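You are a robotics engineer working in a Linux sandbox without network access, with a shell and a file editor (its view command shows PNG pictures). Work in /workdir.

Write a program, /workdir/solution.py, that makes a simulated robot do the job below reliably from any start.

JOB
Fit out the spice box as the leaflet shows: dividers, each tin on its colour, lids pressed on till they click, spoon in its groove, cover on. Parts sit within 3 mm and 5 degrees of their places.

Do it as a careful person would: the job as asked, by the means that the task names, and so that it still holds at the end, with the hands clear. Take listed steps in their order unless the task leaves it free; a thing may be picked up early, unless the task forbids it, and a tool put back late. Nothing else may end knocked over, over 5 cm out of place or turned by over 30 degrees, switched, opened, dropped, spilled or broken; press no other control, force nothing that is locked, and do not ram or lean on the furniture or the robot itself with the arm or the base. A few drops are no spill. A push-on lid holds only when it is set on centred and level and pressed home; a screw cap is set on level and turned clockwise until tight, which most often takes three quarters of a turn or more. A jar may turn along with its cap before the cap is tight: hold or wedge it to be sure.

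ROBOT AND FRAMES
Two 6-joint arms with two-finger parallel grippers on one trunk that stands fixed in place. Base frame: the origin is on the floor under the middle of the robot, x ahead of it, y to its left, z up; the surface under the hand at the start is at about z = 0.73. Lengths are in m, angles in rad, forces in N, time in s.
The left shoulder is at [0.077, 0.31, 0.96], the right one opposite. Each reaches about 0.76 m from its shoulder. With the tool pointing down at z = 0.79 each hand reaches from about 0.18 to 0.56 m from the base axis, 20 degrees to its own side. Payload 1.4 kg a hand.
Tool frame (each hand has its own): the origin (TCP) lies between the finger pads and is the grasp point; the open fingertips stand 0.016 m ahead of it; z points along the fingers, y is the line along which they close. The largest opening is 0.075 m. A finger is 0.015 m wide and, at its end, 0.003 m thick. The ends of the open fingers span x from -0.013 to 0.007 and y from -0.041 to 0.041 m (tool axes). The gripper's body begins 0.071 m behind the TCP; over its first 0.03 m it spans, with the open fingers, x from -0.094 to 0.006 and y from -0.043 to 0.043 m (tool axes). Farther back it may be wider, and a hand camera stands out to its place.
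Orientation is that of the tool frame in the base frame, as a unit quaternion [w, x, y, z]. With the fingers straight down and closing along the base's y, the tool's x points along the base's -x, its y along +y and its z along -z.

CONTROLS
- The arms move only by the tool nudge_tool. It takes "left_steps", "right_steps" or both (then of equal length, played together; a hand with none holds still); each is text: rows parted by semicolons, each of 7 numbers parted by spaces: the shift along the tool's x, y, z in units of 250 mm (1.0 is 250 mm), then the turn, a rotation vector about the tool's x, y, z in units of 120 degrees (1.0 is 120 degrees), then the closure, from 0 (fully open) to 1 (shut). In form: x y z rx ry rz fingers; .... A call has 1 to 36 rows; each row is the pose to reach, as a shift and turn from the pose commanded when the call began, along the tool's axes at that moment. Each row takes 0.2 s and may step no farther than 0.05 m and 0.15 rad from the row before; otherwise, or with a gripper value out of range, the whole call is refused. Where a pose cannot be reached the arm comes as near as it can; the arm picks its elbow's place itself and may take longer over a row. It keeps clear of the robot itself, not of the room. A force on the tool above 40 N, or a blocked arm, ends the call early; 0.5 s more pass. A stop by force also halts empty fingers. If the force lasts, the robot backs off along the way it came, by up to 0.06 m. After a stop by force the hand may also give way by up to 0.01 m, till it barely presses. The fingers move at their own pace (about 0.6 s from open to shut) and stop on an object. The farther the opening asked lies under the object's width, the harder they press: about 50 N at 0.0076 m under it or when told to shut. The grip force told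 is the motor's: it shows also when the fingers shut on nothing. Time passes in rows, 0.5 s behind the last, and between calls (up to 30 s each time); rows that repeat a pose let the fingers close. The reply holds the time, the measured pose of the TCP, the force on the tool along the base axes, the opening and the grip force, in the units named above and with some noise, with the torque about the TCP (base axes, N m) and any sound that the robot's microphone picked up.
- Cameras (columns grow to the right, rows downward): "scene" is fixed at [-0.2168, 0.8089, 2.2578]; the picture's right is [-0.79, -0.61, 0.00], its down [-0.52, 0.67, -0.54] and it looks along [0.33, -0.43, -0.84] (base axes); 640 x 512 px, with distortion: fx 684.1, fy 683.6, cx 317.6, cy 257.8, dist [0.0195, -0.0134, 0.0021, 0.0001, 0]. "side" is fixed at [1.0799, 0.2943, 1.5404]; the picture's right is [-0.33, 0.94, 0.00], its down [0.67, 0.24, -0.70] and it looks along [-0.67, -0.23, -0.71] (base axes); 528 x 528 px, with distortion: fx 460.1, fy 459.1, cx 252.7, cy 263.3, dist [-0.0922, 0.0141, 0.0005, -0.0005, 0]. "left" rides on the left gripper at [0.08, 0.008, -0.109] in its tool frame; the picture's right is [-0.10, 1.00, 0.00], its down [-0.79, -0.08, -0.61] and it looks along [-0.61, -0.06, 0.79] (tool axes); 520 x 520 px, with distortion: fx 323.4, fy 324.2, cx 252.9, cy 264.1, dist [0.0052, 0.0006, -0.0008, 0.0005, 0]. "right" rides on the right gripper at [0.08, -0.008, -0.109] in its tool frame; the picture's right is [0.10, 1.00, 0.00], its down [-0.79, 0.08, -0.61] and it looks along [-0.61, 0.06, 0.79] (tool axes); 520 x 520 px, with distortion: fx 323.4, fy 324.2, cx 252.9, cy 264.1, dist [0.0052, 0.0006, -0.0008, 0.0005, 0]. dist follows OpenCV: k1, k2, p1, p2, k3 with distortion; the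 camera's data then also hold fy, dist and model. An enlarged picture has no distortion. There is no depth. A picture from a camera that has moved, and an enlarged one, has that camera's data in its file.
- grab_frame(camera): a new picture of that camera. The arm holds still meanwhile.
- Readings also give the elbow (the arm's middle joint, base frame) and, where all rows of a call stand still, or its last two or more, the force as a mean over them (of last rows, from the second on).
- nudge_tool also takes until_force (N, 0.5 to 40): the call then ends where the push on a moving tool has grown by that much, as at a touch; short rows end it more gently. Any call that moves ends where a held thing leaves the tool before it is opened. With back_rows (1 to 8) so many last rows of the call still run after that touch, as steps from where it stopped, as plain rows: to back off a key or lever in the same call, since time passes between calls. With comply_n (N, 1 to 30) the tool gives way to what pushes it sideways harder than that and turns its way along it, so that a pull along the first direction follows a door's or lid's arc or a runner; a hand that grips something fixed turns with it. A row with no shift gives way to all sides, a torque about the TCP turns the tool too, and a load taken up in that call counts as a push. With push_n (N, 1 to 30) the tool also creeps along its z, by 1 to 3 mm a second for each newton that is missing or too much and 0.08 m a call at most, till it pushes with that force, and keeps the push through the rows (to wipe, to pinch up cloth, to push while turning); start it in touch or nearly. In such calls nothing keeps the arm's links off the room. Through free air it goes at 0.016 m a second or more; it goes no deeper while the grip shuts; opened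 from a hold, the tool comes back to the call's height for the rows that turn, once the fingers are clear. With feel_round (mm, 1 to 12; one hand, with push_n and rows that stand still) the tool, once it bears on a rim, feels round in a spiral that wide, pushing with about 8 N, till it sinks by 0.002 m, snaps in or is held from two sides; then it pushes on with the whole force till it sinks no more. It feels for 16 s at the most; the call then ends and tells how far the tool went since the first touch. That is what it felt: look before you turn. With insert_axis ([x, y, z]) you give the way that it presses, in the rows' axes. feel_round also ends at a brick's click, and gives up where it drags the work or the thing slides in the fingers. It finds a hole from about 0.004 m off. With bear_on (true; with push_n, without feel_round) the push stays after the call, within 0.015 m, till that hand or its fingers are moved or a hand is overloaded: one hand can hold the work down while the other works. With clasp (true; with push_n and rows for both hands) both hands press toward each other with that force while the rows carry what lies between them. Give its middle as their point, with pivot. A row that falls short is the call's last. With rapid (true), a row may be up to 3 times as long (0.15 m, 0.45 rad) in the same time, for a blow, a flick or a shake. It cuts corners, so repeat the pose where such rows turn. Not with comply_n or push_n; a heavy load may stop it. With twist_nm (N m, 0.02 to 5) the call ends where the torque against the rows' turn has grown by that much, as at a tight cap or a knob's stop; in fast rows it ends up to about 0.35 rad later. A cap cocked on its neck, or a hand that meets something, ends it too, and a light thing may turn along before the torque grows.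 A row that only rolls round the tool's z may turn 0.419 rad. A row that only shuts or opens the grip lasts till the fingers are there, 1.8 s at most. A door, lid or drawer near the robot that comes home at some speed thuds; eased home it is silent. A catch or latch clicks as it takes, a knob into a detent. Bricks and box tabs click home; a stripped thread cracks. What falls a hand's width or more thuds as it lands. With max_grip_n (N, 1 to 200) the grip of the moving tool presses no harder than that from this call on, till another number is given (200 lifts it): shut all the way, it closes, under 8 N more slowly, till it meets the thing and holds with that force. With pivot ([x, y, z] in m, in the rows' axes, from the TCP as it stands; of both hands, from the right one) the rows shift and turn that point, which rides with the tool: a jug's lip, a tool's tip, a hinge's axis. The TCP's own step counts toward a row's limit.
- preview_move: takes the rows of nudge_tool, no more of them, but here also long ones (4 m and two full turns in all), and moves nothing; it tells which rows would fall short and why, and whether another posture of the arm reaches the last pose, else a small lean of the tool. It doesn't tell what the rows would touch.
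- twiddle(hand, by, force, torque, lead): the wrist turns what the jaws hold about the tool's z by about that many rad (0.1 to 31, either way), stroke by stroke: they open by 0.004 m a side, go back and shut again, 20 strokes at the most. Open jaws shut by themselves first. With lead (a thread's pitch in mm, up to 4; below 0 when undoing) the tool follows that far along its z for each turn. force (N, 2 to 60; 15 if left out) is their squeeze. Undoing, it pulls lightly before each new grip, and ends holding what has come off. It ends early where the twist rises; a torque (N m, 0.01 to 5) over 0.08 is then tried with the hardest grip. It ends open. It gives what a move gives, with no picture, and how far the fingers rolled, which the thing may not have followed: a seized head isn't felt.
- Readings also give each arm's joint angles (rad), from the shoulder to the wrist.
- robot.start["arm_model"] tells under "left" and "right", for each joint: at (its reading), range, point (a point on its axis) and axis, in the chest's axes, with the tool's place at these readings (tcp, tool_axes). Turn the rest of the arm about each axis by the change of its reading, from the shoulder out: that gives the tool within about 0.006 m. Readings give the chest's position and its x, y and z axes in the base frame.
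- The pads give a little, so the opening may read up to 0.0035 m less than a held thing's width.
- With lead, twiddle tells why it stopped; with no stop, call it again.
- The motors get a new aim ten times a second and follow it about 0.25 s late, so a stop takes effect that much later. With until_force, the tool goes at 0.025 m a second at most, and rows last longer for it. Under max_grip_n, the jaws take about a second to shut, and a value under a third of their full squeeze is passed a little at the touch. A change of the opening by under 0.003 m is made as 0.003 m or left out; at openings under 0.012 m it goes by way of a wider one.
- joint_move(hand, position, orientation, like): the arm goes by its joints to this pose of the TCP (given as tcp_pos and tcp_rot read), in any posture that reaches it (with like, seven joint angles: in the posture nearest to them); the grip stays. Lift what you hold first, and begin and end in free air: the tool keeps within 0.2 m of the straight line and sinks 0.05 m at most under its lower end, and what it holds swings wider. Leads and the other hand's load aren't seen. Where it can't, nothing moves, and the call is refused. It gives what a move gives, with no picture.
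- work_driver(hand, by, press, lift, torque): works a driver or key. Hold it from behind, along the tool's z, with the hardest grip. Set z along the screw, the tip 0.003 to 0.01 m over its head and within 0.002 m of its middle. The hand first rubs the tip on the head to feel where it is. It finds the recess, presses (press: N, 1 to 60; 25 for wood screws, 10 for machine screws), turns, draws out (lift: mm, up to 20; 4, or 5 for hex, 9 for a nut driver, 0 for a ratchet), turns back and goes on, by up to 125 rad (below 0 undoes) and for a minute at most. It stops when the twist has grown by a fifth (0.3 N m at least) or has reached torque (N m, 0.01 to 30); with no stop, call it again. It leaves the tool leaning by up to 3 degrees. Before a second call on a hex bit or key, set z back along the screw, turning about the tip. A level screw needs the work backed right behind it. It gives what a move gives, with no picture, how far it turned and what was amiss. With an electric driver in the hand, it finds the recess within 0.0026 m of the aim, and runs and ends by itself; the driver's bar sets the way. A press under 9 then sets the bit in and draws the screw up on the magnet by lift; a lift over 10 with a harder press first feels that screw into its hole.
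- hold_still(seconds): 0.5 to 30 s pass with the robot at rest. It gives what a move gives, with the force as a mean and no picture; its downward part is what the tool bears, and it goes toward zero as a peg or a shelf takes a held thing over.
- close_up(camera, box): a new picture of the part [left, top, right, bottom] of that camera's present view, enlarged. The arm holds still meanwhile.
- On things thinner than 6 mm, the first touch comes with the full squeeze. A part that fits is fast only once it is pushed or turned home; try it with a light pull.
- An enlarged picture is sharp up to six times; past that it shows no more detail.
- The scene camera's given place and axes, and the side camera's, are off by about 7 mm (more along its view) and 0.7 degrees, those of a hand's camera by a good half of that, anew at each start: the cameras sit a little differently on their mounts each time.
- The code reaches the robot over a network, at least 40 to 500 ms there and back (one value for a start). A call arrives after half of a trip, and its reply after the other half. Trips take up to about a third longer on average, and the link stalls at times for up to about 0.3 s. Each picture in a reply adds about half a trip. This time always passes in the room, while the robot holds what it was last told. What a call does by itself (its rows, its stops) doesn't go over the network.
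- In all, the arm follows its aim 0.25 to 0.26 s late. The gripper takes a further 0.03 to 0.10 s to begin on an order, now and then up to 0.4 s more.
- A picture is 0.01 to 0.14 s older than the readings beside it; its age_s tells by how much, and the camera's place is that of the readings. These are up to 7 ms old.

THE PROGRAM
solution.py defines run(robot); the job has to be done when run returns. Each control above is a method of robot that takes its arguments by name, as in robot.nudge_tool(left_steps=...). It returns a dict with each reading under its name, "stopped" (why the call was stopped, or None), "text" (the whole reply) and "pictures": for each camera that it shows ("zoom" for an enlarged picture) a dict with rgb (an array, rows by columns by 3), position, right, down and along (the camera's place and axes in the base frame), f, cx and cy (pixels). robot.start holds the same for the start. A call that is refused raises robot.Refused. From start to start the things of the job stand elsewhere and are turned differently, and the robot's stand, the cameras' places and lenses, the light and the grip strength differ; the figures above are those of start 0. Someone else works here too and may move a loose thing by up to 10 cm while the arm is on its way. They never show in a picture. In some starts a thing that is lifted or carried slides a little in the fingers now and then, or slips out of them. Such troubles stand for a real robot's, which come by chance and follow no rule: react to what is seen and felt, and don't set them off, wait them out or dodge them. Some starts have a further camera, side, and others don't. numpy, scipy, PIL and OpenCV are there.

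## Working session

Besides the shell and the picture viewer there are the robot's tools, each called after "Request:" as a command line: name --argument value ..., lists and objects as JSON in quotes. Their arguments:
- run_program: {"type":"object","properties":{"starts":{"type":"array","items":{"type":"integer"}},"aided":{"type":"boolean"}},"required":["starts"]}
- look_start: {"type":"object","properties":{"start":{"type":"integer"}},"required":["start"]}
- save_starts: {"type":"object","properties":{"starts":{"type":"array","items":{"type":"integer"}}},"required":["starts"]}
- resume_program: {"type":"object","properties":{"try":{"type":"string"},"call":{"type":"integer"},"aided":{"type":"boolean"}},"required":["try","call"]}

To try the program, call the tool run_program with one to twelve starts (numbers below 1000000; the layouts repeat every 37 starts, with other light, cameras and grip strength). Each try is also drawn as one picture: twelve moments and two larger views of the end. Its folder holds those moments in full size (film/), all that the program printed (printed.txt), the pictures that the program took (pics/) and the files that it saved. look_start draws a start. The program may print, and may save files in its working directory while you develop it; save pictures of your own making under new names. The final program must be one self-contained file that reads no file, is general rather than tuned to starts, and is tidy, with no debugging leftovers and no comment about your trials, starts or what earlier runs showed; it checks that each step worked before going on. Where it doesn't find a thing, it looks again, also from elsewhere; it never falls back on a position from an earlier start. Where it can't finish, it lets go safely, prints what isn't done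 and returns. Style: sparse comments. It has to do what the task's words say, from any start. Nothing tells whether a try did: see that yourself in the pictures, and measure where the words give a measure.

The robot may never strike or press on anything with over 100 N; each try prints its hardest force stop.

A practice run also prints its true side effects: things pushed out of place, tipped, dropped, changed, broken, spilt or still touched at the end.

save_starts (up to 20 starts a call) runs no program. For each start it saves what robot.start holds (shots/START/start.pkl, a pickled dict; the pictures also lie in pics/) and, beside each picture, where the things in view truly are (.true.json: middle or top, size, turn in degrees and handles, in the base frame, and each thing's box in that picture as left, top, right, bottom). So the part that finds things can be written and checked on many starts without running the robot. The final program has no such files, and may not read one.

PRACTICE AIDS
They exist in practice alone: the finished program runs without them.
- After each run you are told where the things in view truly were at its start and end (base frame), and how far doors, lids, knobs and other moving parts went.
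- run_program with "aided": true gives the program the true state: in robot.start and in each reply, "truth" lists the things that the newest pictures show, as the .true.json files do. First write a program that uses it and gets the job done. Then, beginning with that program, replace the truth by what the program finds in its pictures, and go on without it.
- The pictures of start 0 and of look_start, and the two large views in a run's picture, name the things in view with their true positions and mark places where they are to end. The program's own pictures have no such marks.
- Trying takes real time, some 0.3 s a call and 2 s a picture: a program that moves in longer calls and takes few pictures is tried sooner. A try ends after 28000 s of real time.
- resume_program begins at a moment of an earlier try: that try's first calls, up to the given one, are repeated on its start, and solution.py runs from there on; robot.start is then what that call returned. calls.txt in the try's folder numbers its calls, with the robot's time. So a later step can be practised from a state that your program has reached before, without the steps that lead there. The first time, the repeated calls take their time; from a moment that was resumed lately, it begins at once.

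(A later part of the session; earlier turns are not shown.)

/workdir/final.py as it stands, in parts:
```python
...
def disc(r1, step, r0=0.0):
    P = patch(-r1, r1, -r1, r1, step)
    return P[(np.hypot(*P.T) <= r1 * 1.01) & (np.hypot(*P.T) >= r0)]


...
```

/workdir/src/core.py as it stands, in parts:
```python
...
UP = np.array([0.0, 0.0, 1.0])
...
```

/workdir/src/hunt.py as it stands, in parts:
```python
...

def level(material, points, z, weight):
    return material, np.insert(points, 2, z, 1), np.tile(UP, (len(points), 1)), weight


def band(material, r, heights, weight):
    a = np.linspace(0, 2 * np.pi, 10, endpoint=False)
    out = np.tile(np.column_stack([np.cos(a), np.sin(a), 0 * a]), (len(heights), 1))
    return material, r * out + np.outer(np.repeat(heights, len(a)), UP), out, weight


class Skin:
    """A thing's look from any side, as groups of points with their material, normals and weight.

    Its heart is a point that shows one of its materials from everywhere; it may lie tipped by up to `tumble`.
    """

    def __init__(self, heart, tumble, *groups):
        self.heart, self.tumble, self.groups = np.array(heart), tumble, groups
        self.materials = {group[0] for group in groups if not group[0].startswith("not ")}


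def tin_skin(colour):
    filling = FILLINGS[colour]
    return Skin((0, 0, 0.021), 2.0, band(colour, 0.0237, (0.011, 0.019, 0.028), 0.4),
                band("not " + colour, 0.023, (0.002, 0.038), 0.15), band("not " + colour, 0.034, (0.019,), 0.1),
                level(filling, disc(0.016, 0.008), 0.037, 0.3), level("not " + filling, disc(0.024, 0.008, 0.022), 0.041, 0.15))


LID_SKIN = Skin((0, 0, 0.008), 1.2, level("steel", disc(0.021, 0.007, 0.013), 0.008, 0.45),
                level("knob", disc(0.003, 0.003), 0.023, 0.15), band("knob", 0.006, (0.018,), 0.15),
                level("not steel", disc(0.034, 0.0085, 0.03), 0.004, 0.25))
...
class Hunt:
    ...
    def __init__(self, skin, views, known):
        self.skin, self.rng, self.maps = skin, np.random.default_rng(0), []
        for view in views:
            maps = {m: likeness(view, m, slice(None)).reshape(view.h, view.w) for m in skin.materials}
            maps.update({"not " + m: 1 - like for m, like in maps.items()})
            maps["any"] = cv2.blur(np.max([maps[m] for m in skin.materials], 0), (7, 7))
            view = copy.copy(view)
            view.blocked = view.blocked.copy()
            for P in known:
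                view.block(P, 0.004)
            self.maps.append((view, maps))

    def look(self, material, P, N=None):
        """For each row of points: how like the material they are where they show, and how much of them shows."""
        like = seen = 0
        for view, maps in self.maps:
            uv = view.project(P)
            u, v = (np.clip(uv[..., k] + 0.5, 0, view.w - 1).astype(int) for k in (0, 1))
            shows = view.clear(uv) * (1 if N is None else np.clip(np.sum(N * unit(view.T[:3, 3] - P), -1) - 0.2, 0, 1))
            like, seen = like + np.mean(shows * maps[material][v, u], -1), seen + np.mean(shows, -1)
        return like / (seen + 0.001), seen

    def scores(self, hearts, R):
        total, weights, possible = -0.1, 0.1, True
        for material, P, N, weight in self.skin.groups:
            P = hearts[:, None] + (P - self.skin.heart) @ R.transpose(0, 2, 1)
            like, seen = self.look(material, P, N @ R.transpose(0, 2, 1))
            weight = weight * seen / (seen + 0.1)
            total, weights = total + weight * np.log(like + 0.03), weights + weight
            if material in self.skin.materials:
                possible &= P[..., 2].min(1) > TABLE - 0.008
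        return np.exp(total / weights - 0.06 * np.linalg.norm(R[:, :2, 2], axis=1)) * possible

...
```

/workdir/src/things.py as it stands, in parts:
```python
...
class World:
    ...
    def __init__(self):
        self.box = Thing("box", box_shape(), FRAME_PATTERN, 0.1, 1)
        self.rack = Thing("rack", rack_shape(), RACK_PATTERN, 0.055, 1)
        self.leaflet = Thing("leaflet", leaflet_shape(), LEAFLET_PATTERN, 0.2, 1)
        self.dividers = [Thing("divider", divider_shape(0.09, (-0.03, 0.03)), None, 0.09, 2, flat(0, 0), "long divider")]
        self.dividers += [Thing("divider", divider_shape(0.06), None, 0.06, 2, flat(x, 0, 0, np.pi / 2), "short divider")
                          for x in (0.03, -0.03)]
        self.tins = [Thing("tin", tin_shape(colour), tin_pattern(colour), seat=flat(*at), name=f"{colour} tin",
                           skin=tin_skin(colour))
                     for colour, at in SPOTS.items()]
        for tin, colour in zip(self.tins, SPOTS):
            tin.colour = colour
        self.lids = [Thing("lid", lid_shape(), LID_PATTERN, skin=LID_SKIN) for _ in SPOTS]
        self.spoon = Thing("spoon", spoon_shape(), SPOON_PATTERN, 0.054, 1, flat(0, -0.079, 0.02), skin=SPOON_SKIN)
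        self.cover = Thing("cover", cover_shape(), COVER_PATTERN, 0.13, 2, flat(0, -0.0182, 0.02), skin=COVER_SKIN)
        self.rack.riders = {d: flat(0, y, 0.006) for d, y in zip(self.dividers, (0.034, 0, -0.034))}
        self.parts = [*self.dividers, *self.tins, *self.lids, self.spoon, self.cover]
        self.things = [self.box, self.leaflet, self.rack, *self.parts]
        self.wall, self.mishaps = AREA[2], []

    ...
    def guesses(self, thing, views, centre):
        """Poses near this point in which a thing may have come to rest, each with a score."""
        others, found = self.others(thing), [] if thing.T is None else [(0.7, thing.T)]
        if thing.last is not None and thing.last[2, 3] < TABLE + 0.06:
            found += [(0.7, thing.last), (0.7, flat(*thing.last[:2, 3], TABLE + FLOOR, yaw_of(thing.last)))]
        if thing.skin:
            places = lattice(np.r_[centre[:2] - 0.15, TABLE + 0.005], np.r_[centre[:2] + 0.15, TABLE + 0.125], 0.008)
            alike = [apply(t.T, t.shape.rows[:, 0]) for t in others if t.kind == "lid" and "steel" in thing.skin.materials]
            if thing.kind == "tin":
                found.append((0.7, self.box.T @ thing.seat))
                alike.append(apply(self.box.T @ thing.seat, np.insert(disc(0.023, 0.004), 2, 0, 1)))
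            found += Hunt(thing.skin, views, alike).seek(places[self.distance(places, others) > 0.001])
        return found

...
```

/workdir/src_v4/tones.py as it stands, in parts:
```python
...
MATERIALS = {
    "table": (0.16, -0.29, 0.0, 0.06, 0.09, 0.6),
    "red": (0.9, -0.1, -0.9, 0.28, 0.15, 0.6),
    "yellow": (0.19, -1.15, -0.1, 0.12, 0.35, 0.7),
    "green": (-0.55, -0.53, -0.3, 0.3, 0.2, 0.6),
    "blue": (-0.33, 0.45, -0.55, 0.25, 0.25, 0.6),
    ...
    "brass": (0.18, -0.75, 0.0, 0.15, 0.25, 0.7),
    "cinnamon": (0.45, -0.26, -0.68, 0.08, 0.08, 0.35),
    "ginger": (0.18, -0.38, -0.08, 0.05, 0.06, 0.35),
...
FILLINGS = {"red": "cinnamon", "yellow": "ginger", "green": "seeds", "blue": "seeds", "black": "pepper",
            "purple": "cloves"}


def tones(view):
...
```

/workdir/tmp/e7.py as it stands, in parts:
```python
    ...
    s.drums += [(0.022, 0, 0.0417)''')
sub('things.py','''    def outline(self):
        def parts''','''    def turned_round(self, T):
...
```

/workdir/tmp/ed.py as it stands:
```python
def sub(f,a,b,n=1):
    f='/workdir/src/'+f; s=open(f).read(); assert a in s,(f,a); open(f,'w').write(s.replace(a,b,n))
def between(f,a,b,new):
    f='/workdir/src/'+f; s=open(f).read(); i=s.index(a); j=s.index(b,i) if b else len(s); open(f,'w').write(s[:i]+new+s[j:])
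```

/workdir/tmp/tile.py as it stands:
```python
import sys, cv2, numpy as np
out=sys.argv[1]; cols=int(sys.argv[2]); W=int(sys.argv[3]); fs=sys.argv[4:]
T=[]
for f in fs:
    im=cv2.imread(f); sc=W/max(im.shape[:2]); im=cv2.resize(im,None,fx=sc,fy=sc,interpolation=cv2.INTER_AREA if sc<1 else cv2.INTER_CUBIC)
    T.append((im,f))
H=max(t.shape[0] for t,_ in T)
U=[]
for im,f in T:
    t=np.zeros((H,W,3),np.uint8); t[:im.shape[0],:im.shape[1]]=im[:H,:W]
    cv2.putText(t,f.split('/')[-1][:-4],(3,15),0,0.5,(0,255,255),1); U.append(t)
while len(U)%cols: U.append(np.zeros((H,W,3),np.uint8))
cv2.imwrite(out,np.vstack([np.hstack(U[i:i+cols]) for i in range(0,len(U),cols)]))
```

View /workdir/tmp/o.png

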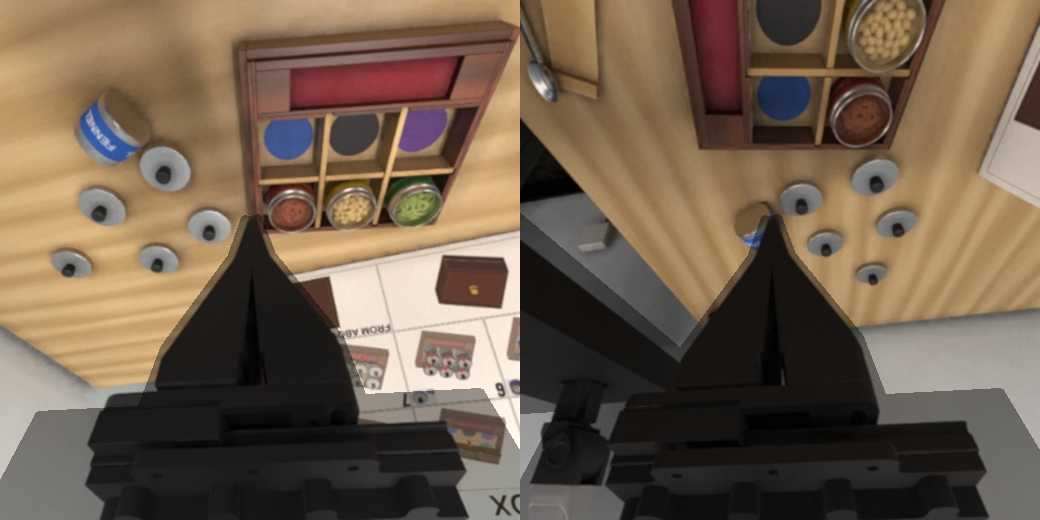

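```bash
cd /workdir; cat tmp/ed.py; cat > tmp/e1.py <<'E'
from tmp.ed import *
between('hunt.py','def tin_skin','LID_SKIN','''def tin_skin(colour):
    filling = FILLINGS[colour]
    return Skin((0, 0, 0.021), 2.0, band(colour, 0.0237, (0.011, 0.019, 0.028), 0.4),
                level("shaded " + filling, disc(0.016, 0.008), 0.037, 0.2), level("mirror", disc(0.016, 0.008), 0, 0.15, -UP),
                band("not " + colour, 0.023, (0.002, 0.038), 0.15), band("not " + colour, 0.034, (0.019,), 0.1),
                level("not shaded " + filling, disc(0.024, 0.008, 0.022), 0.041, 0.1))


''')
sub('hunt.py','''def level(material, points, z, weight):
    return material, np.insert(points, 2, z, 1), np.tile(UP, (len(points), 1)), weight''','''def level(material, points, z, weight, normal=UP):
    return material, np.insert(points, 2, z, 1), np.tile(normal, (len(points), 1)), weight''')
sub('hunt.py','''    Its heart is a point that shows one of its materials from everywhere;''','''    Its heart is a point that shows one of its first two materials from most sides;''')
sub('hunt.py','''np.max([maps[m] for m in skin.materials], 0), (7, 7))''','''np.maximum(*(maps[group[0]] * group[3] for group in skin.groups[:2])), (7, 7))''')
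sub('hunt.py','''        return like / (seen + 0.001), seen''','''        return (like + 0.012) / (seen + 0.03), seen''')
between('hunt.py','        total, weights, possible','            if material in','''        total, possible = 0.0, True
        for material, P, N, weight in self.skin.groups:
            P = hearts[:, None] + (P - self.skin.heart) @ R.transpose(0, 2, 1)
            total = total + weight * np.log(self.look(material, P, N @ R.transpose(0, 2, 1))[0] + 0.03)
''')
sub('hunt.py','np.exp(total / weights - 0.06','np.exp(total - 0.06')
sub('tones.py','''    "cinnamon":''','''    "mirror": (0.16, -0.29, -0.5, 0.05, 0.08, 0.25),
    "cinnamon":''')
sub('tones.py','''            "purple": "cloves"}
''','''            "purple": "cloves"}
MATERIALS.update({"shaded " + m: np.add(MATERIALS[m], (0, 0.03, -0.4, 0.02, 0.03, 0.25)) for m in FILLINGS.values()})
''')
sub('things.py','''if t.kind == "lid" and "steel" in thing.skin.materials]''','''if t.kind in ("tin", "lid")]''')
E
./py tmp/e1.py; sed -n 20,42p src/hunt.py; time ./py tmp/h3.py '045_start*' tin 3
```

```text
def sub(f,a,b,n=1):
    f='/workdir/src/'+f; s=open(f).read(); assert a in s,(f,a); open(f,'w').write(s.replace(a,b,n))
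def between(f,a,b,new):
    f='/workdir/src/'+f; s=open(f).read(); i=s.index(a); j=s.index(b,i) if b else len(s); open(f,'w').write(s[:i]+new+s[j:])
    def __init__(self, heart, tumble, *groups):
        self.heart, self.tumble, self.groups = np.array(heart), tumble, groups
        self.materials = {group[0] for group in groups if not group[0].startswith("not ")}


def tin_skin(colour):
    filling = FILLINGS[colour]
    return Skin((0, 0, 0.021), 2.0, band(colour, 0.0237, (0.011, 0.019, 0.028), 0.4),
                level("shaded " + filling, disc(0.016, 0.008), 0.037, 0.2), level("mirror", disc(0.016, 0.008), 0, 0.15, -UP),
                band("not " + colour, 0.023, (0.002, 0.038), 0.15), band("not " + colour, 0.034, (0.019,), 0.1),
                level("not shaded " + filling, disc(0.024, 0.008, 0.022), 0.041, 0.1))


LID_SKIN = Skin((0, 0, 0.008), 1.2, level("steel", disc(0.021, 0.007, 0.013), 0.008, 0.45),
                level("knob", disc(0.003, 0.003), 0.023, 0.15), band("knob", 0.006, (0.018,), 0.15),
                level("not steel", disc(0.034, 0.0085, 0.03), 0.004, 0.25))
SPOON_SKIN = Skin((0.038, 0, 0.005), 0.8, level("steel", patch(-0.05, 0.02, 0, 0, 0.007), 0.003, 0.35),
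                  level("steel", disc(0.007, 0.007) + [0.038, 0], 0.005, 0.3),
                  level("not steel", bars(0.032, (-0.01, 0.01), 0.016) - [0.018, 0], 0.003, 0.25),
                  level("not steel", np.array([[-0.06, 0], [0.06, 0], [0.038, 0.016], [0.038, -0.016]]), 0.004, 0.1))
COVER_SKIN = Skin((0, 0, 0.068), 0.8, level("brown", border(0.094, 0.082, 0.04), 0.05, 0.35),
                  level("brass", disc(0.006, 0.006), 0.072, 0.2), level("brown", disc(0.024, 0.016, 0.02), 0.05, 0.15),
                  level("not brown", border(0.108, 0.096, 0.04), 0.05, 0.3))
045_start0 153 red tin 0.43 (0.16) [-5.9 -1.   0.1] tilt 55/56 axis 86 yaw -83.0
045_start1 149 red tin 0.43 (0.29) [-7.8  3.8 -0.6] tilt 89/90 axis -116 yaw -26.0
045_start1 161 red tin 0.34 (0.31) [-8.2  3.   0.7] tilt 89/90 axis -116 yaw -26.0
045_start1 173 red tin 0.33 (0.28) [-8.5  2.7  1. ] tilt 89/90 axis -116 yaw -26.0
045_start1 185 red tin 0.36 (0.31) [-8.2  2.8  0.8] tilt 89/90 axis -116 yaw -26.0
045_start1 197 red tin 0.35 (0.30) [-8.2  3.2 -0. ] tilt 89/90 axis -116 yaw -26.0
045_start10 279 blue tin 0.38 (0.16) [ 3.8 -2.5  0. ] tilt 0/0 axis 0 yaw 16.0
045_start12 159 red tin 0.33 (0.25) [-9.1 -0.  -0.5] tilt 89/90 axis -66 yaw -156.0
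045_start12 177 red tin 0.37 (0.26) [-8.1  0.3 -3.2] tilt 89/90 axis -66 yaw -156.0
045_start12 189 red tin 0.34 (0.24) [-8.9  0.7 -1.8] tilt 90/90 axis -65 yaw -156.0
045_start12 201 red tin 0.35 (0.27) [-8.6  0.5 -2.4] tilt 90/90 axis -66 yaw -156.0
045_start14 165 red tin 0.32 (0.24) [-2.  -1.3 -2.9] tilt 95/90 axis -92 yaw -5.0
045_start14 177 red tin 0.41 (0.27) [-2.8 -3.3 -1.2] tilt 89/90 axis -94 yaw -5.0
045_start14 189 red tin 0.43 (0.28) [-2.7 -3.1 -1.4] tilt 89/90 axis -94 yaw -5.0
045_start14 201 red tin 0.44 (0.29) [-2.8 -3.3 -1.5] tilt 89/90 axis -94 yaw -5.0
045_start15 186 yellow tin 0.43 (0.31) [13.4 -0.3  0. ] tilt 0/0 axis 0 yaw -117.0
045_start3 151 red tin 0.36 (0.29) [-15.3   4.9   2. ] tilt 89/90 axis -168 yaw 102.0
045_start3 164 red tin 0.38 (0.35) [-11.6   0.9  -0.1] tilt 91/90 axis -167 yaw 102.0
045_start3 176 red tin 0.36 (0.30) [-12.3  -0.3   2. ] tilt 91/90 axis -167 yaw 102.0
045_start3 188 red tin 0.39 (0.33) [-11.3  -0.2   0.2] tilt 91/90 axis -167 yaw 102.0
045_start3 200 red tin 0.36 (0.31) [-12.3   0.3   1.5] tilt 91/90 axis -167 yaw 102.0
045_start6 248 blue tin 0.36 (0.22) [-5.1 -6.1 -0.7] tilt 89/90 axis -71 yaw 20.0
045_start6 260 blue tin none 0.13 dist 0.27
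045_start6 275 blue tin none 0.00 dist 0.54
045_start6 290 blue tin none 0.00 dist 0.53
045_start6 307 blue tin 0.32 (0.24) [-4.1 -4.3 -1.3] tilt 90/90 axis -71 yaw 20.0
045_start6 319 blue tin none 0.15 dist 0.27
045_start7 186 yellow tin none 0.12 dist 0.06
045_start7 198 yellow tin 0.28 (0.23) [0.5 6.4 0.6] tilt 103/90 axis -91 yaw -1.0
045_start7 210 yellow tin 0.28 (0.22) [0.5 3.7 1.8] tilt 98/90 axis -91 yaw -1.0
045_start7 222 yellow tin none 0.26 dist 0.02
045_start7 234 yellow tin 0.35 (0.28) [0.5 1.8 1.5] tilt 91/90 axis -91 yaw -1.0
real	2m59.891s
user	2m52.474s
sys	0m7.446s
```

```bash
cd /workdir; ls runs | grep 044; grep -nE -A12 "rake" runs/044_start13/notes.txt | cut -c1-150 | head -90
```

```text
044_start13
044_start41
044_start45
044_start48
044_start55
044_start56
044_start62
044_start65
044_start69
328:spoon right rake cost 9.98 lean 46 bend 2.29 0.00 t 1449.3 call 727
329- one 0.96/111 2.4 -0.2 -1.4 1.1 0.1 -0.4
330- seen 0.70/242 5.1 0.5 -3.3 1.5 0.3 -0.1 z -3.3 c 734
331- seen 0.87/72 -1.3 0.3 1.4 -0.0 -0.1 -0.3 z -1.9 c 736
332- down -0.2 [-9.5, -10.6, 23.0]
333- trim 1 -0.1 -1.1 0.8 -0.4
334- grip 0.007 54.0
335- draw lid of the purple tin right cost 2.94 r 0.745 [ -44.2 -106.     0. ]
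336- seen 0.98/91 0.8 0.7 -1.6 0.0 -0.0 -0.0 z -2.2 c 741
337- seen 0.75/42 -2.4 0.9 0.2 -0.0 -0.0 -0.0 z -2.0 c 743
338- down 3.4 [-2.1, -0.4, 2.7]
339- trim 6 1.8 -0.3 3.3 -0.1
340-  peek down 0.81 lid in spoon frame [ 30.  -19.   -5.8] moved 4.3 1.4 0.9 -0.0 -0.0 -0.0 c 750
--
348:spoon right rake cost 9.53 lean 46 bend 2.27 0.00 t 1539.1 call 766
349- one 0.95/110 -1.6 0.6 -1.1 1.0 0.3 0.2
350- seen 0.92/318 -2.2 0.4 -1.1 1.6 0.4 0.5 z -1.1 c 772
351- seen 0.92/76 1.1 0.6 -0.6 -0.0 -0.1 0.0 z -1.6 c 774
352- down -0.5 [-4.9, -6.2, 14.3]
353- trim 1 0.1 0.6 0.5 -0.3
354- grip 0.0074 54.2
355- draw lid of the purple tin right cost 2.32 r 0.742 [ -47.8 -104.5    0. ]
356- seen 0.97/91 3.0 2.7 -0.8 0.0 -0.1 -0.0 z -2.1 c 779
357- seen 0.78/50 6.0 3.7 -0.8 -0.0 -0.1 -0.0 z -2.8 c 781
358- down 3.2 [4.4, 1.3, -0.3]
359- trim 3 1.1 1.6 -0.8 0.0
360-  peek down 0.73 lid in spoon frame [ 26.  -18.8 -14. ] moved 6.1 -0.6 0.3 -0.0 -0.0 -0.0 c 785
```

```bash
cd /workdir; cat src/arm.py src/plan0.py
```

```text
from kin import *  #dev
from shapes import *  #dev

OPEN = 0.075
ROW = np.array([0.25] * 3 + [np.radians(120)] * 3)
MASSES = np.array([0, 1.4, 0.98, 0.46, 0.35, 0.7])
# Errors of an arm: six joint zeros, the give of four joints under load, and the place and tilt of its foot.
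ERROR_MEAN = np.r_[np.radians([0, 0.26, -0.77, 0.3, 0, 0, 0.05, 0.13, 0.54, 1]), 0.002, -0.001, -0.0027, 0, -0.0145]
ERROR_SPREAD = np.r_[np.radians([0.5, 0.25, 0.3, 2.5, 2, 2.5, 0.02, 0.07, 0.1, 0.2]), 0.012, 0.004, 0.002, 0.004, 0.006]
# How far each joint may rest from its aim, held by friction.
PLAY = np.radians([0.15, 0.25, 0.3, 0.48, 0.5, 0.53])

# The plate that carries the arms, as the motors keep clear of it and as the cameras see it.
PLATE = np.array([[-0.3, -0.46, 0.79], [0.15, 0.46, 0.86]])
PLATE_POINTS = lattice(PLATE[0], PLATE[1] + [0.018, 0, 0], 0.02)
# How far each joint gives under a torque, per N m.
GIVE = np.radians([0.15, 0.22, 0.32, 6.0, 6.4, 5.7])


class Trouble(Exception):
    pass


class Missing(Trouble):
    def __init__(self, thing):
        super().__init__(f"the {thing.name} is not where it was")
        self.thing = thing


def raised(T, height):
    return frame(UP * height) @ T


class Link:
    """The robot, with its latest readings."""

    def __init__(self, robot):
        self.robot, self.last, self.sounds, self.unsure = robot, robot.start, "", set()

    def call(self, control, **arguments):
        try:
            reply = getattr(self.robot, control)(**arguments)
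        except self.robot.Refused as refusal:
            raise Trouble(f"{control} was refused: {refusal}")
        if "left_tcp_pos" in reply:
            self.last = reply
        self.sounds += str(reply.get("heard") or "")
        return reply


class Arm:
    """One arm. Poses are true poses of the TCP unless they are called told."""

    def __init__(self, link, name):
        self.link, self.name = link, name
        self.chain = Chain(link.last, name)
        self.mount = MOUNT[name]
        self.errors = ERROR_MEAN.copy()
        self.aim = self.told()
        self.lens, self.skew, self.holding = None, np.eye(4), 0
        self.closure = float(np.clip(1 - self.reading("opening") / OPEN, 0, 1))

    def reading(self, what):
        return self.link.last[f"{self.name}_{what}"]

    def told(self):
        return frame(self.reading("tcp_pos"), from_quat(self.reading("tcp_rot")))

    def sensitivity(self, told):
        """The tool's shift and turn, in base axes, for each of the arm's errors."""
        q = self.chain.joints(told)
        P, A, T = self.chain.axes(q)
        centres = np.array([P[0], (P[1] + P[2]) / 2, (P[2] + P[3]) / 2, (P[3] + P[4]) / 2, P[5],
                            apply(T, [-0.03, 0, -0.11])])
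        torque = [A[i] @ np.cross(MASSES[i:] @ (centres[i:] - P[i]), -9.81 * UP) for i in range(1, 5)]
        J = np.vstack([np.cross(A, T[:3, 3] - P).T, A.T])
        tilt = np.vstack([np.cross(np.eye(3)[:2], T[:3, 3] - P[0]).T, np.eye(3)[:, :2]])
        return q, np.hstack([J, J[:, 1:5] * torque, np.eye(6)[:, :3], tilt]), np.array(torque)

    def mounting(self):
        foot = frame(self.chain.point[0])
        return foot @ twist(np.r_[self.errors[10:], 0]) @ inv(foot)

    def true(self, told):
        q, _, torque = self.sensitivity(told)
        bent = q + self.errors[:6] + np.r_[0, self.errors[6:10] * torque, 0]
        return self.skew @ self.mounting() @ self.chain.fk(bent) @ inv(self.chain.fk(q)) @ told

    def order(self, T):
        told = T
        for _ in range(3):
            told = told @ inv(self.true(told)) @ T
        return told

    def pose(self):
        return self.true(self.told())

    def posture(self, T):
        return self.chain.joints(inv(self.mounting()) @ T)

    def slack(self, T):
        q = self.posture(T)
        return min(self.chain.slack(q - self.errors[:6]), self.chain.slack(q) + 0.05)

    def span(self, T):
        """How far T is from the shoulder, seen from above."""
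        return float(np.linalg.norm(T[:2, 3] - self.chain.base))

    def reaches(self, T, margin=0.06):
        return self.slack(T) > margin

    def berth(self, T, P):
        """The gap that the motors reckon between these points of the hand and the robot's plate or shoulder."""
        if T[0, 3] > 0.32:
            return 0.05
        P = apply(self.chain.fk(self.posture(T) - self.errors[:6]), P)
        shoulder = np.maximum(np.linalg.norm(P[:, :2] - self.chain.base, axis=1) - 0.045, PLATE[1, 2] - P[:, 2])
        return float(np.minimum(np.maximum(PLATE[0] - P, P - PLATE[1]).max(1), shoulder).min())

    def blinded(self, T):
        """How far the plate stands in the camera's way to the fingers' place at T, from a little over it."""
        eye, (front, _, top) = apply(raised(T, 0.05), self.mount[:3, 3]), PLATE_POINTS.max(0)
        return max(front + 0.015 - np.interp(top, [T[2, 3], eye[2]], [T[0, 3], eye[0]]), 0)

    def within_reach(self, T):
        """T, drawn in toward the shoulder or pushed out as far as it takes to reach it."""
        out = np.r_[unit(T[:2, 3] - self.chain.base), 0]
        for shift in np.r_[0, np.outer(np.arange(0.005, 0.2, 0.005), [-1, 1]).ravel()]:
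            if self.reaches(frame(out * shift) @ T):
                return frame(out * shift) @ T
        return None

    def nearest(self, T):
        T = self.within_reach(T)
        if T is None:
            raise Trouble(f"a pose is out of the {self.name} arm's reach")
        return T

    def route(self, A, B, step=0.035):
        """Poses from A to B that turn about the vertical as far as they can, so that a load stays upright."""
        w, _, _, z = to_quat(B[:3, :3] @ A[:3, :3].T)
        turn = wrap(2 * np.arctan2(z, w))
        for turn in (turn, turn - 2 * np.pi * np.sign(turn)):
            rest = rotvec(A[:3, :3].T @ rot(-UP * turn) @ B[:3, :3])
            n = int(max(np.linalg.norm(B[:3, 3] - A[:3, 3]) / step, (abs(turn) + np.linalg.norm(rest)) / 0.13)) + 1
            path = [frame(A[:3, 3] + (B[:3, 3] - A[:3, 3]) * s, rot(UP * turn * s) @ A[:3, :3] @ rot(rest * s))
                    for s in np.arange(1, n) / n]
            path = [T if self.reaches(T, 0.02) else self.within_reach(T) for T in path]
            if all(T is not None for T in path):
                return path + [B]
        raise Trouble(f"the {self.name} arm finds no way")

    def send(self, aims):
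        """Play told poses as rows."""
        rows = [self.aim]
        for T in aims:
            d = untwist(inv(rows[-1]) @ T)
            n = int(max(np.linalg.norm(d[:3]) / 0.045, np.linalg.norm(d[3:]) / 0.145)) + 1
            rows += [rows[-1] @ twist(d * k / n) for k in range(1, n + 1)]
        for first in range(1, len(rows), 36):
            part = rows[first:first + 36]
            text = "; ".join(" ".join(f"{v:.5f}" for v in [*untwist(inv(self.aim) @ T) / ROW, self.closure])
                             for T in part)
            reply = self.link.call("nudge_tool", **{f"{self.name}_steps": text})
            self.aim, short = part[-1], reply["stopped"] or "out of reach" in reply["text"]
            if short:
                __import__("devkit").note("SHORT", reply["text"].split("\n")[0][:200])  #dev
                self.aim = self.told()
                self.link.unsure |= {"left", "right"} if reply["stopped"] else {self.name}
            if self.reading("opening") < self.holding:
                raise Trouble(f"the {self.name} hand has lost its hold")
            if reply["stopped"]:
                raise Trouble(reply["stopped"])
            if short:
                return

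    def follow(self, path):
        self.send([self.order(T) for T in path])

    def move(self, T, step=0.035, rest=2):
        self.follow(self.route(self.true(self.aim), T, step) + [T] * rest)

    def sync(self):
        """In free air, give the aim anew where a stop or a push has left it unknown."""
        astray = np.abs(self.chain.joints(self.aim) - np.array(self.reading("joint angles"))[JOINTS]) / PLAY
        if self.name in self.link.unsure or astray.max() > 5:
            __import__("devkit").note("  sync", self.name, self.name in self.link.unsure, astray)  #dev
            with contextlib.suppress(Trouble):
                self.link.call("joint_move", hand=self.name, position=self.aim[:3, 3].tolist(),
                               orientation=to_quat(self.aim[:3, :3]), like=self.reading("joint angles"))
                self.link.unsure.discard(self.name)

    def shaken(self, aims, sizes):
        """Told poses with every joint swung to and fro by so many times its play."""
        swing = PLAY * [1, 0.6, -0.6, 1, 1, 1]
        return [self.chain.fk(self.chain.joints(T) + swing * size * (-1) ** (k // 2))
                for k, (T, size) in enumerate(zip(aims, sizes))]

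    def wrist_turns(self, point, shift, yaw=0.0):
        """Turns of the three wrist joints that shift a point of the tool sideways and turn it about the vertical."""
        J = self.chain.jacobian(self.chain.joints(self.aim))
        J[:3] += np.cross(J[3:].T, self.aim[:3, :3] @ point).T
        return np.r_[0, 0, 0, np.linalg.solve(J[[0, 1, 5], 3:], np.r_[shift[:2], yaw])]

    def wiggle(self, aims, point, axes, sizes):
        """Go through told poses while the wrist sways a point along two level axes and about the vertical."""
        k = np.arange(1, len(aims) + 1)
        turns = np.array([self.wrist_turns(point, axes[:3, 0]), self.wrist_turns(point, axes[:3, 1]),
                          self.wrist_turns(point, 0 * UP, 1)])
        waves = np.sin(2 * np.pi * np.outer(k, [1 / 4.3, 1 / 8, 1 / 5.5])) * sizes @ turns
        fade = np.minimum((len(aims) - k) / 6, 1)
        self.send([self.chain.fk(self.chain.joints(T) + w * f) for T, w, f in zip(aims, waves, fade)])

    def line(self, shift, step):
        n = int(np.linalg.norm(shift) / step) + 1
        return [frame(shift * k / n) @ self.aim for k in range(1, n + 1)]

    def slide(self, shift, step=0.004):
        self.send(self.line(np.asarray(shift, float), step))

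    def lag(self, T):
        """T, moved out by as much as the hand trails inward on its way down."""
        return frame(0.0016 * np.r_[unit(T[:2, 3] - self.chain.base), 0]) @ T

    def descend(self, T, height):
        """Come down on T from this height, with the joints freed of their friction and their lag made up for."""
        top = self.nearest(raised(T, height))
        path = [self.order(P) for P in self.route(self.true(self.aim), top, 0.015)]
        path += self.shaken([path[-1]] * 9, np.linspace(2.5, 0, 9))
        self.send(path + [self.order(self.lag(P)) for P in self.route(top, T, 0.005)])

    def trim(self, T, point=(0, 0, 0), level=0.0007, upright=np.inf, tries=6):
        """Bring a point of the tool to where T has it: sideways by the light wrist joints, in height by the shoulder."""
        last = np.zeros(6)
        for attempt in range(tries + 1):
            now = self.pose()
            miss = np.r_[apply(T, point) - apply(now, point), rotvec(T[:3, :3] @ now[:3, :3].T)[2]]
            high = abs(miss[2]) > upright
            if attempt == tries or (np.hypot(*miss[:2]) < level and abs(miss[3]) < 6 * level and not high):
                return miss
            q, aim = np.array(self.reading("joint angles"))[JOINTS], self.chain.joints(self.aim)
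            J = self.chain.jacobian(q)
            J[:3] += np.cross(J[3:].T, now[:3, :3] @ point).T
            rows, joints = ([0, 1, 2, 3], [1, 3, 4, 5]) if high else ([0, 1, 3], [3, 4, 5])
            turn = np.zeros(6)
            turn[joints] = np.clip(np.linalg.solve(J[[0, 1, 2, 5]][np.ix_(rows, joints)], miss[rows]), -0.03, 0.03)
            way = np.sign(turn) * (np.abs(turn) > 0.001)
            ahead = np.where(way == last, np.clip(way * (aim - q), 0.8 * PLAY, 2 * PLAY), 0.8 * PLAY)
            goal, last = np.where(way != 0, q + turn + way * ahead, aim), np.where(way != 0, way, last)
            self.send([self.chain.fk(aim + (goal - aim) * s) for s in (0.6, 1)])

    def pressing(self, aim, point, force):
        """The aim that makes a point of the tool, at rest under this aim, press straight down with this force."""
        q = self.chain.joints(aim)
        J = self.chain.jacobian(q)
        return self.chain.fk(q - GIVE * force * (J[2] + np.cross(J[3:].T, aim[:3, :3] @ point)[:, 2]))

    def grip(self, opening):
        self.closure = float(np.clip(1 - opening / OPEN, 0, 1))
        self.send([self.aim] * 2)

    def look(self, box=None):
        if box is None:
            view = self.lens = View(self.link.call("grab_frame", camera=self.name)["pictures"][self.name])
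        else:
            view = View(self.link.call("close_up", camera=self.name, box=box)["pictures"]["zoom"])
        view.arm, view.opening = self, self.reading("opening")
        self.place(view)
        return view

    def zoom(self, P):
        """An enlarged picture of the points P."""
        uv = self.lens.pixels(apply(inv(self.pose() @ self.mount), P))
        half = np.clip(np.ptp(uv, axis=0).max() / 2 + 4, 44, 250)
        centre = np.clip((uv.min(0) + uv.max(0)) / 2, half, self.lens.w - half)
        return self.look([int(v) for v in (*(centre - half), *(centre + half))])

    def place(self, view):
        """Give a view its true pose and mark what the gripper and the plate hide."""
        view.tool = self.true(view.told @ inv(MOUNT[self.name]))
        view.T = view.tool @ self.mount
        view.blocked[:] = 0
        for part in gripper_parts(view.opening):
            view.block(apply(view.tool, part), 0.02)
        view.block(apply(self.skew @ self.mounting(), PLATE_POINTS), 0.02)
from arm import *  #dev

SURVEY = {"left": [(0.3, 0.1, 0.2), (0.3, 0.1, -0.15), (-0.4, -0.3, -0.15), (-0.4, -0.3, 0.3), (-0.9, -0.8, 0.1)],
          "right": [(0.2, -0.25, 0.3), (0.2, -0.1, -0.15), (0.8, 0.5, -0.15), (0.8, 0.3, 0.3), (0.8, 0.8, 0.25)]}
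PARK = {"left": (0.27, 0.43, 1.0), "right": (0.29, -0.31, 1.0)}
WATCH = {"left": [(0.29, 0.47, 1.05), (0.21, 0.3, 1.05)], "right": [(0.28, -0.28, 1.05), (0.49, -0.26, 1.01)]}
SEARCH = [(0.33, 0.42), (0.52, 0.42), (0.3, 0.15), (0.5, 0.15), (0.3, -0.08), (0.55, -0.08), (0.3, -0.3), (0.58, -0.3)]


def survey_pose(arm, bearing, yaw, lean):
    r = 0.29 + 0.2 * lean
    return frame(np.r_[arm.chain.base + r * np.array([np.cos(bearing), np.sin(bearing)]), 0.97], pointing(yaw, lean))


def park_pose(arm):
    return frame(PARK[arm.name], pointing(0, 0.1))


def watch_pose(arm, eye, point):
    way = point - eye
    R = pointing(np.arctan2(way[1], way[0]), np.arctan2(np.hypot(*way[:2]), -way[2]) - 0.32)
    return frame(eye - R @ arm.mount[:3, 3], R)


def gazing(arm, point, R, distance, row=130):
    """The tool's pose with these axes from which its camera has the point in the given row."""
    ray = R @ arm.mount[:3, :3] @ unit([0, (row - 264) / 324, 1])
    return frame(point - distance * ray - R @ arm.mount[:3, 3], R)


def calibration_poses(arm, centre, count):
    """Poses that see the box and together tell the most about the arm's errors."""
    rng = np.random.default_rng(0)
    bearing = np.arctan2(*(centre[:2] - arm.chain.base)[::-1])
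    poses = []
    for yaw, lean, side, distance in rng.uniform([-1.7, -0.25, -0.5, 0.25], [1.7, 0.55, 0.5, 0.36], (1500, 4)):
        T = gazing(arm, centre, pointing(bearing + yaw, lean) @ rot([side, 0, 0]), distance)
        steep = (T @ arm.mount)[2, 3] - centre[2] > 0.72 * distance
        if steep and T[2, 3] > TABLE + 0.14 and 0.27 < T[0, 3] < centre[0] + 0.02 and arm.reaches(T, 0.12):
            poses.append(T)
    rows = [arm.sensitivity(T)[1] * ERROR_SPREAD / np.repeat([0.0007, 0.002], 3)[:, None] for T in poses[:120]]
    info, chosen = np.eye(len(ERROR_SPREAD)), []
    for _ in range(count):
        best = int(np.argmax([np.linalg.slogdet(info + J.T @ J)[1] for J in rows]))
        J = rows.pop(best)
        info += J.T @ J
        chosen.append(poses.pop(best))
    return sorted(chosen, key=lambda T: arm.chain.joints(T)[5])
```

```bash
cd /workdir; sed -n 335,400p runs/044_start13/notes.txt | cut -c1-150; ls runs/044_start13/d07[45]*; ./py tmp/tile.py tmp/o.png 2 750 $(ls runs/044_start13/d07[45]*.png | head -6)
```

```text
 draw lid of the purple tin right cost 2.94 r 0.745 [ -44.2 -106.     0. ]
 seen 0.98/91 0.8 0.7 -1.6 0.0 -0.0 -0.0 z -2.2 c 741
 seen 0.75/42 -2.4 0.9 0.2 -0.0 -0.0 -0.0 z -2.0 c 743
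 down 3.4 [-2.1, -0.4, 2.7]
 trim 6 1.8 -0.3 3.3 -0.1
  peek down 0.81 lid in spoon frame [ 30.  -19.   -5.8] moved 4.3 1.4 0.9 -0.0 -0.0 -0.0 c 750
   miss [-0.3 -2.9 -0.1] [9.5, 3.8, -2.2]
   miss [-1.9 -3.9 -0.8] [0.5, -0.3, -2.8]
   miss [-0.4  0.7 -0.3] [7.9, 2.7, -2.9]
   miss [-0.3  0.5 -0.1] [8.3, 2.8, -2.1]
   miss [-0.8  0.7 -0.5] [7.9, 2.8, -2.1]
  peek end 0.20 lid in spoon frame [ 20.8 -20.9  -7.6] moved -47.2 -110.1 -0.3 -0.0 0.1 -0.0 c 756
 find lid of the purple tin 0 2 0.86 c 766
spoon right rake cost 9.53 lean 46 bend 2.27 0.00 t 1539.1 call 766
 one 0.95/110 -1.6 0.6 -1.1 1.0 0.3 0.2
 seen 0.92/318 -2.2 0.4 -1.1 1.6 0.4 0.5 z -1.1 c 772
 seen 0.92/76 1.1 0.6 -0.6 -0.0 -0.1 0.0 z -1.6 c 774
 down -0.5 [-4.9, -6.2, 14.3]
 trim 1 0.1 0.6 0.5 -0.3
 grip 0.0074 54.2
 draw lid of the purple tin right cost 2.32 r 0.742 [ -47.8 -104.5    0. ]
 seen 0.97/91 3.0 2.7 -0.8 0.0 -0.1 -0.0 z -2.1 c 779
 seen 0.78/50 6.0 3.7 -0.8 -0.0 -0.1 -0.0 z -2.8 c 781
 down 3.2 [4.4, 1.3, -0.3]
 trim 3 1.1 1.6 -0.8 0.0
  peek down 0.73 lid in spoon frame [ 26.  -18.8 -14. ] moved 6.1 -0.6 0.3 -0.0 -0.0 -0.0 c 785
   miss [-6.7 -2.5 -7.3] [-5.0, -0.5, 2.5]
   miss [ -8.6  -8.9 -12.2] [-1.6, 1.1, 1.7]
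   miss [6.8 6.6 4.4] [8.8, 2.4, -2.0]
   miss [4.6 3.8 4.2] [8.0, 2.0, -3.8]
   miss [3.4 2.7 4.1] [8.1, 2.4, -3.4]
  peek end 0.48 lid in spoon frame [ 35.7 -14.8 -10.8] moved -37.1 -102.6 -0.0 0.0 0.1 -0.0 c 791
 find lid of the purple tin 0 2 0.85 c 801
TROUBLE the lid of the purple tin is out of reach c 801
TROUBLE the lid of the purple tin is out of reach c 801
TROUBLE the lid of the purple tin is out of reach c 801
TROUBLE the lid of the purple tin is out of reach c 801
TROUBLE the lid of the purple tin is out of reach c 801
TROUBLE the lid of the purple tin is out of reach c 801
TROUBLE the lid of the purple tin is out of reach c 801
TROUBLE the lid of the purple tin is out of reach c 801
TROUBLE the lid of the purple tin is out of reach c 801
TROUBLE the lid of the purple tin is out of reach c 801
runs/044_start13/d0741.png
runs/044_start13/d0743.png
runs/044_start13/d0750.png
runs/044_start13/d0756.png
```

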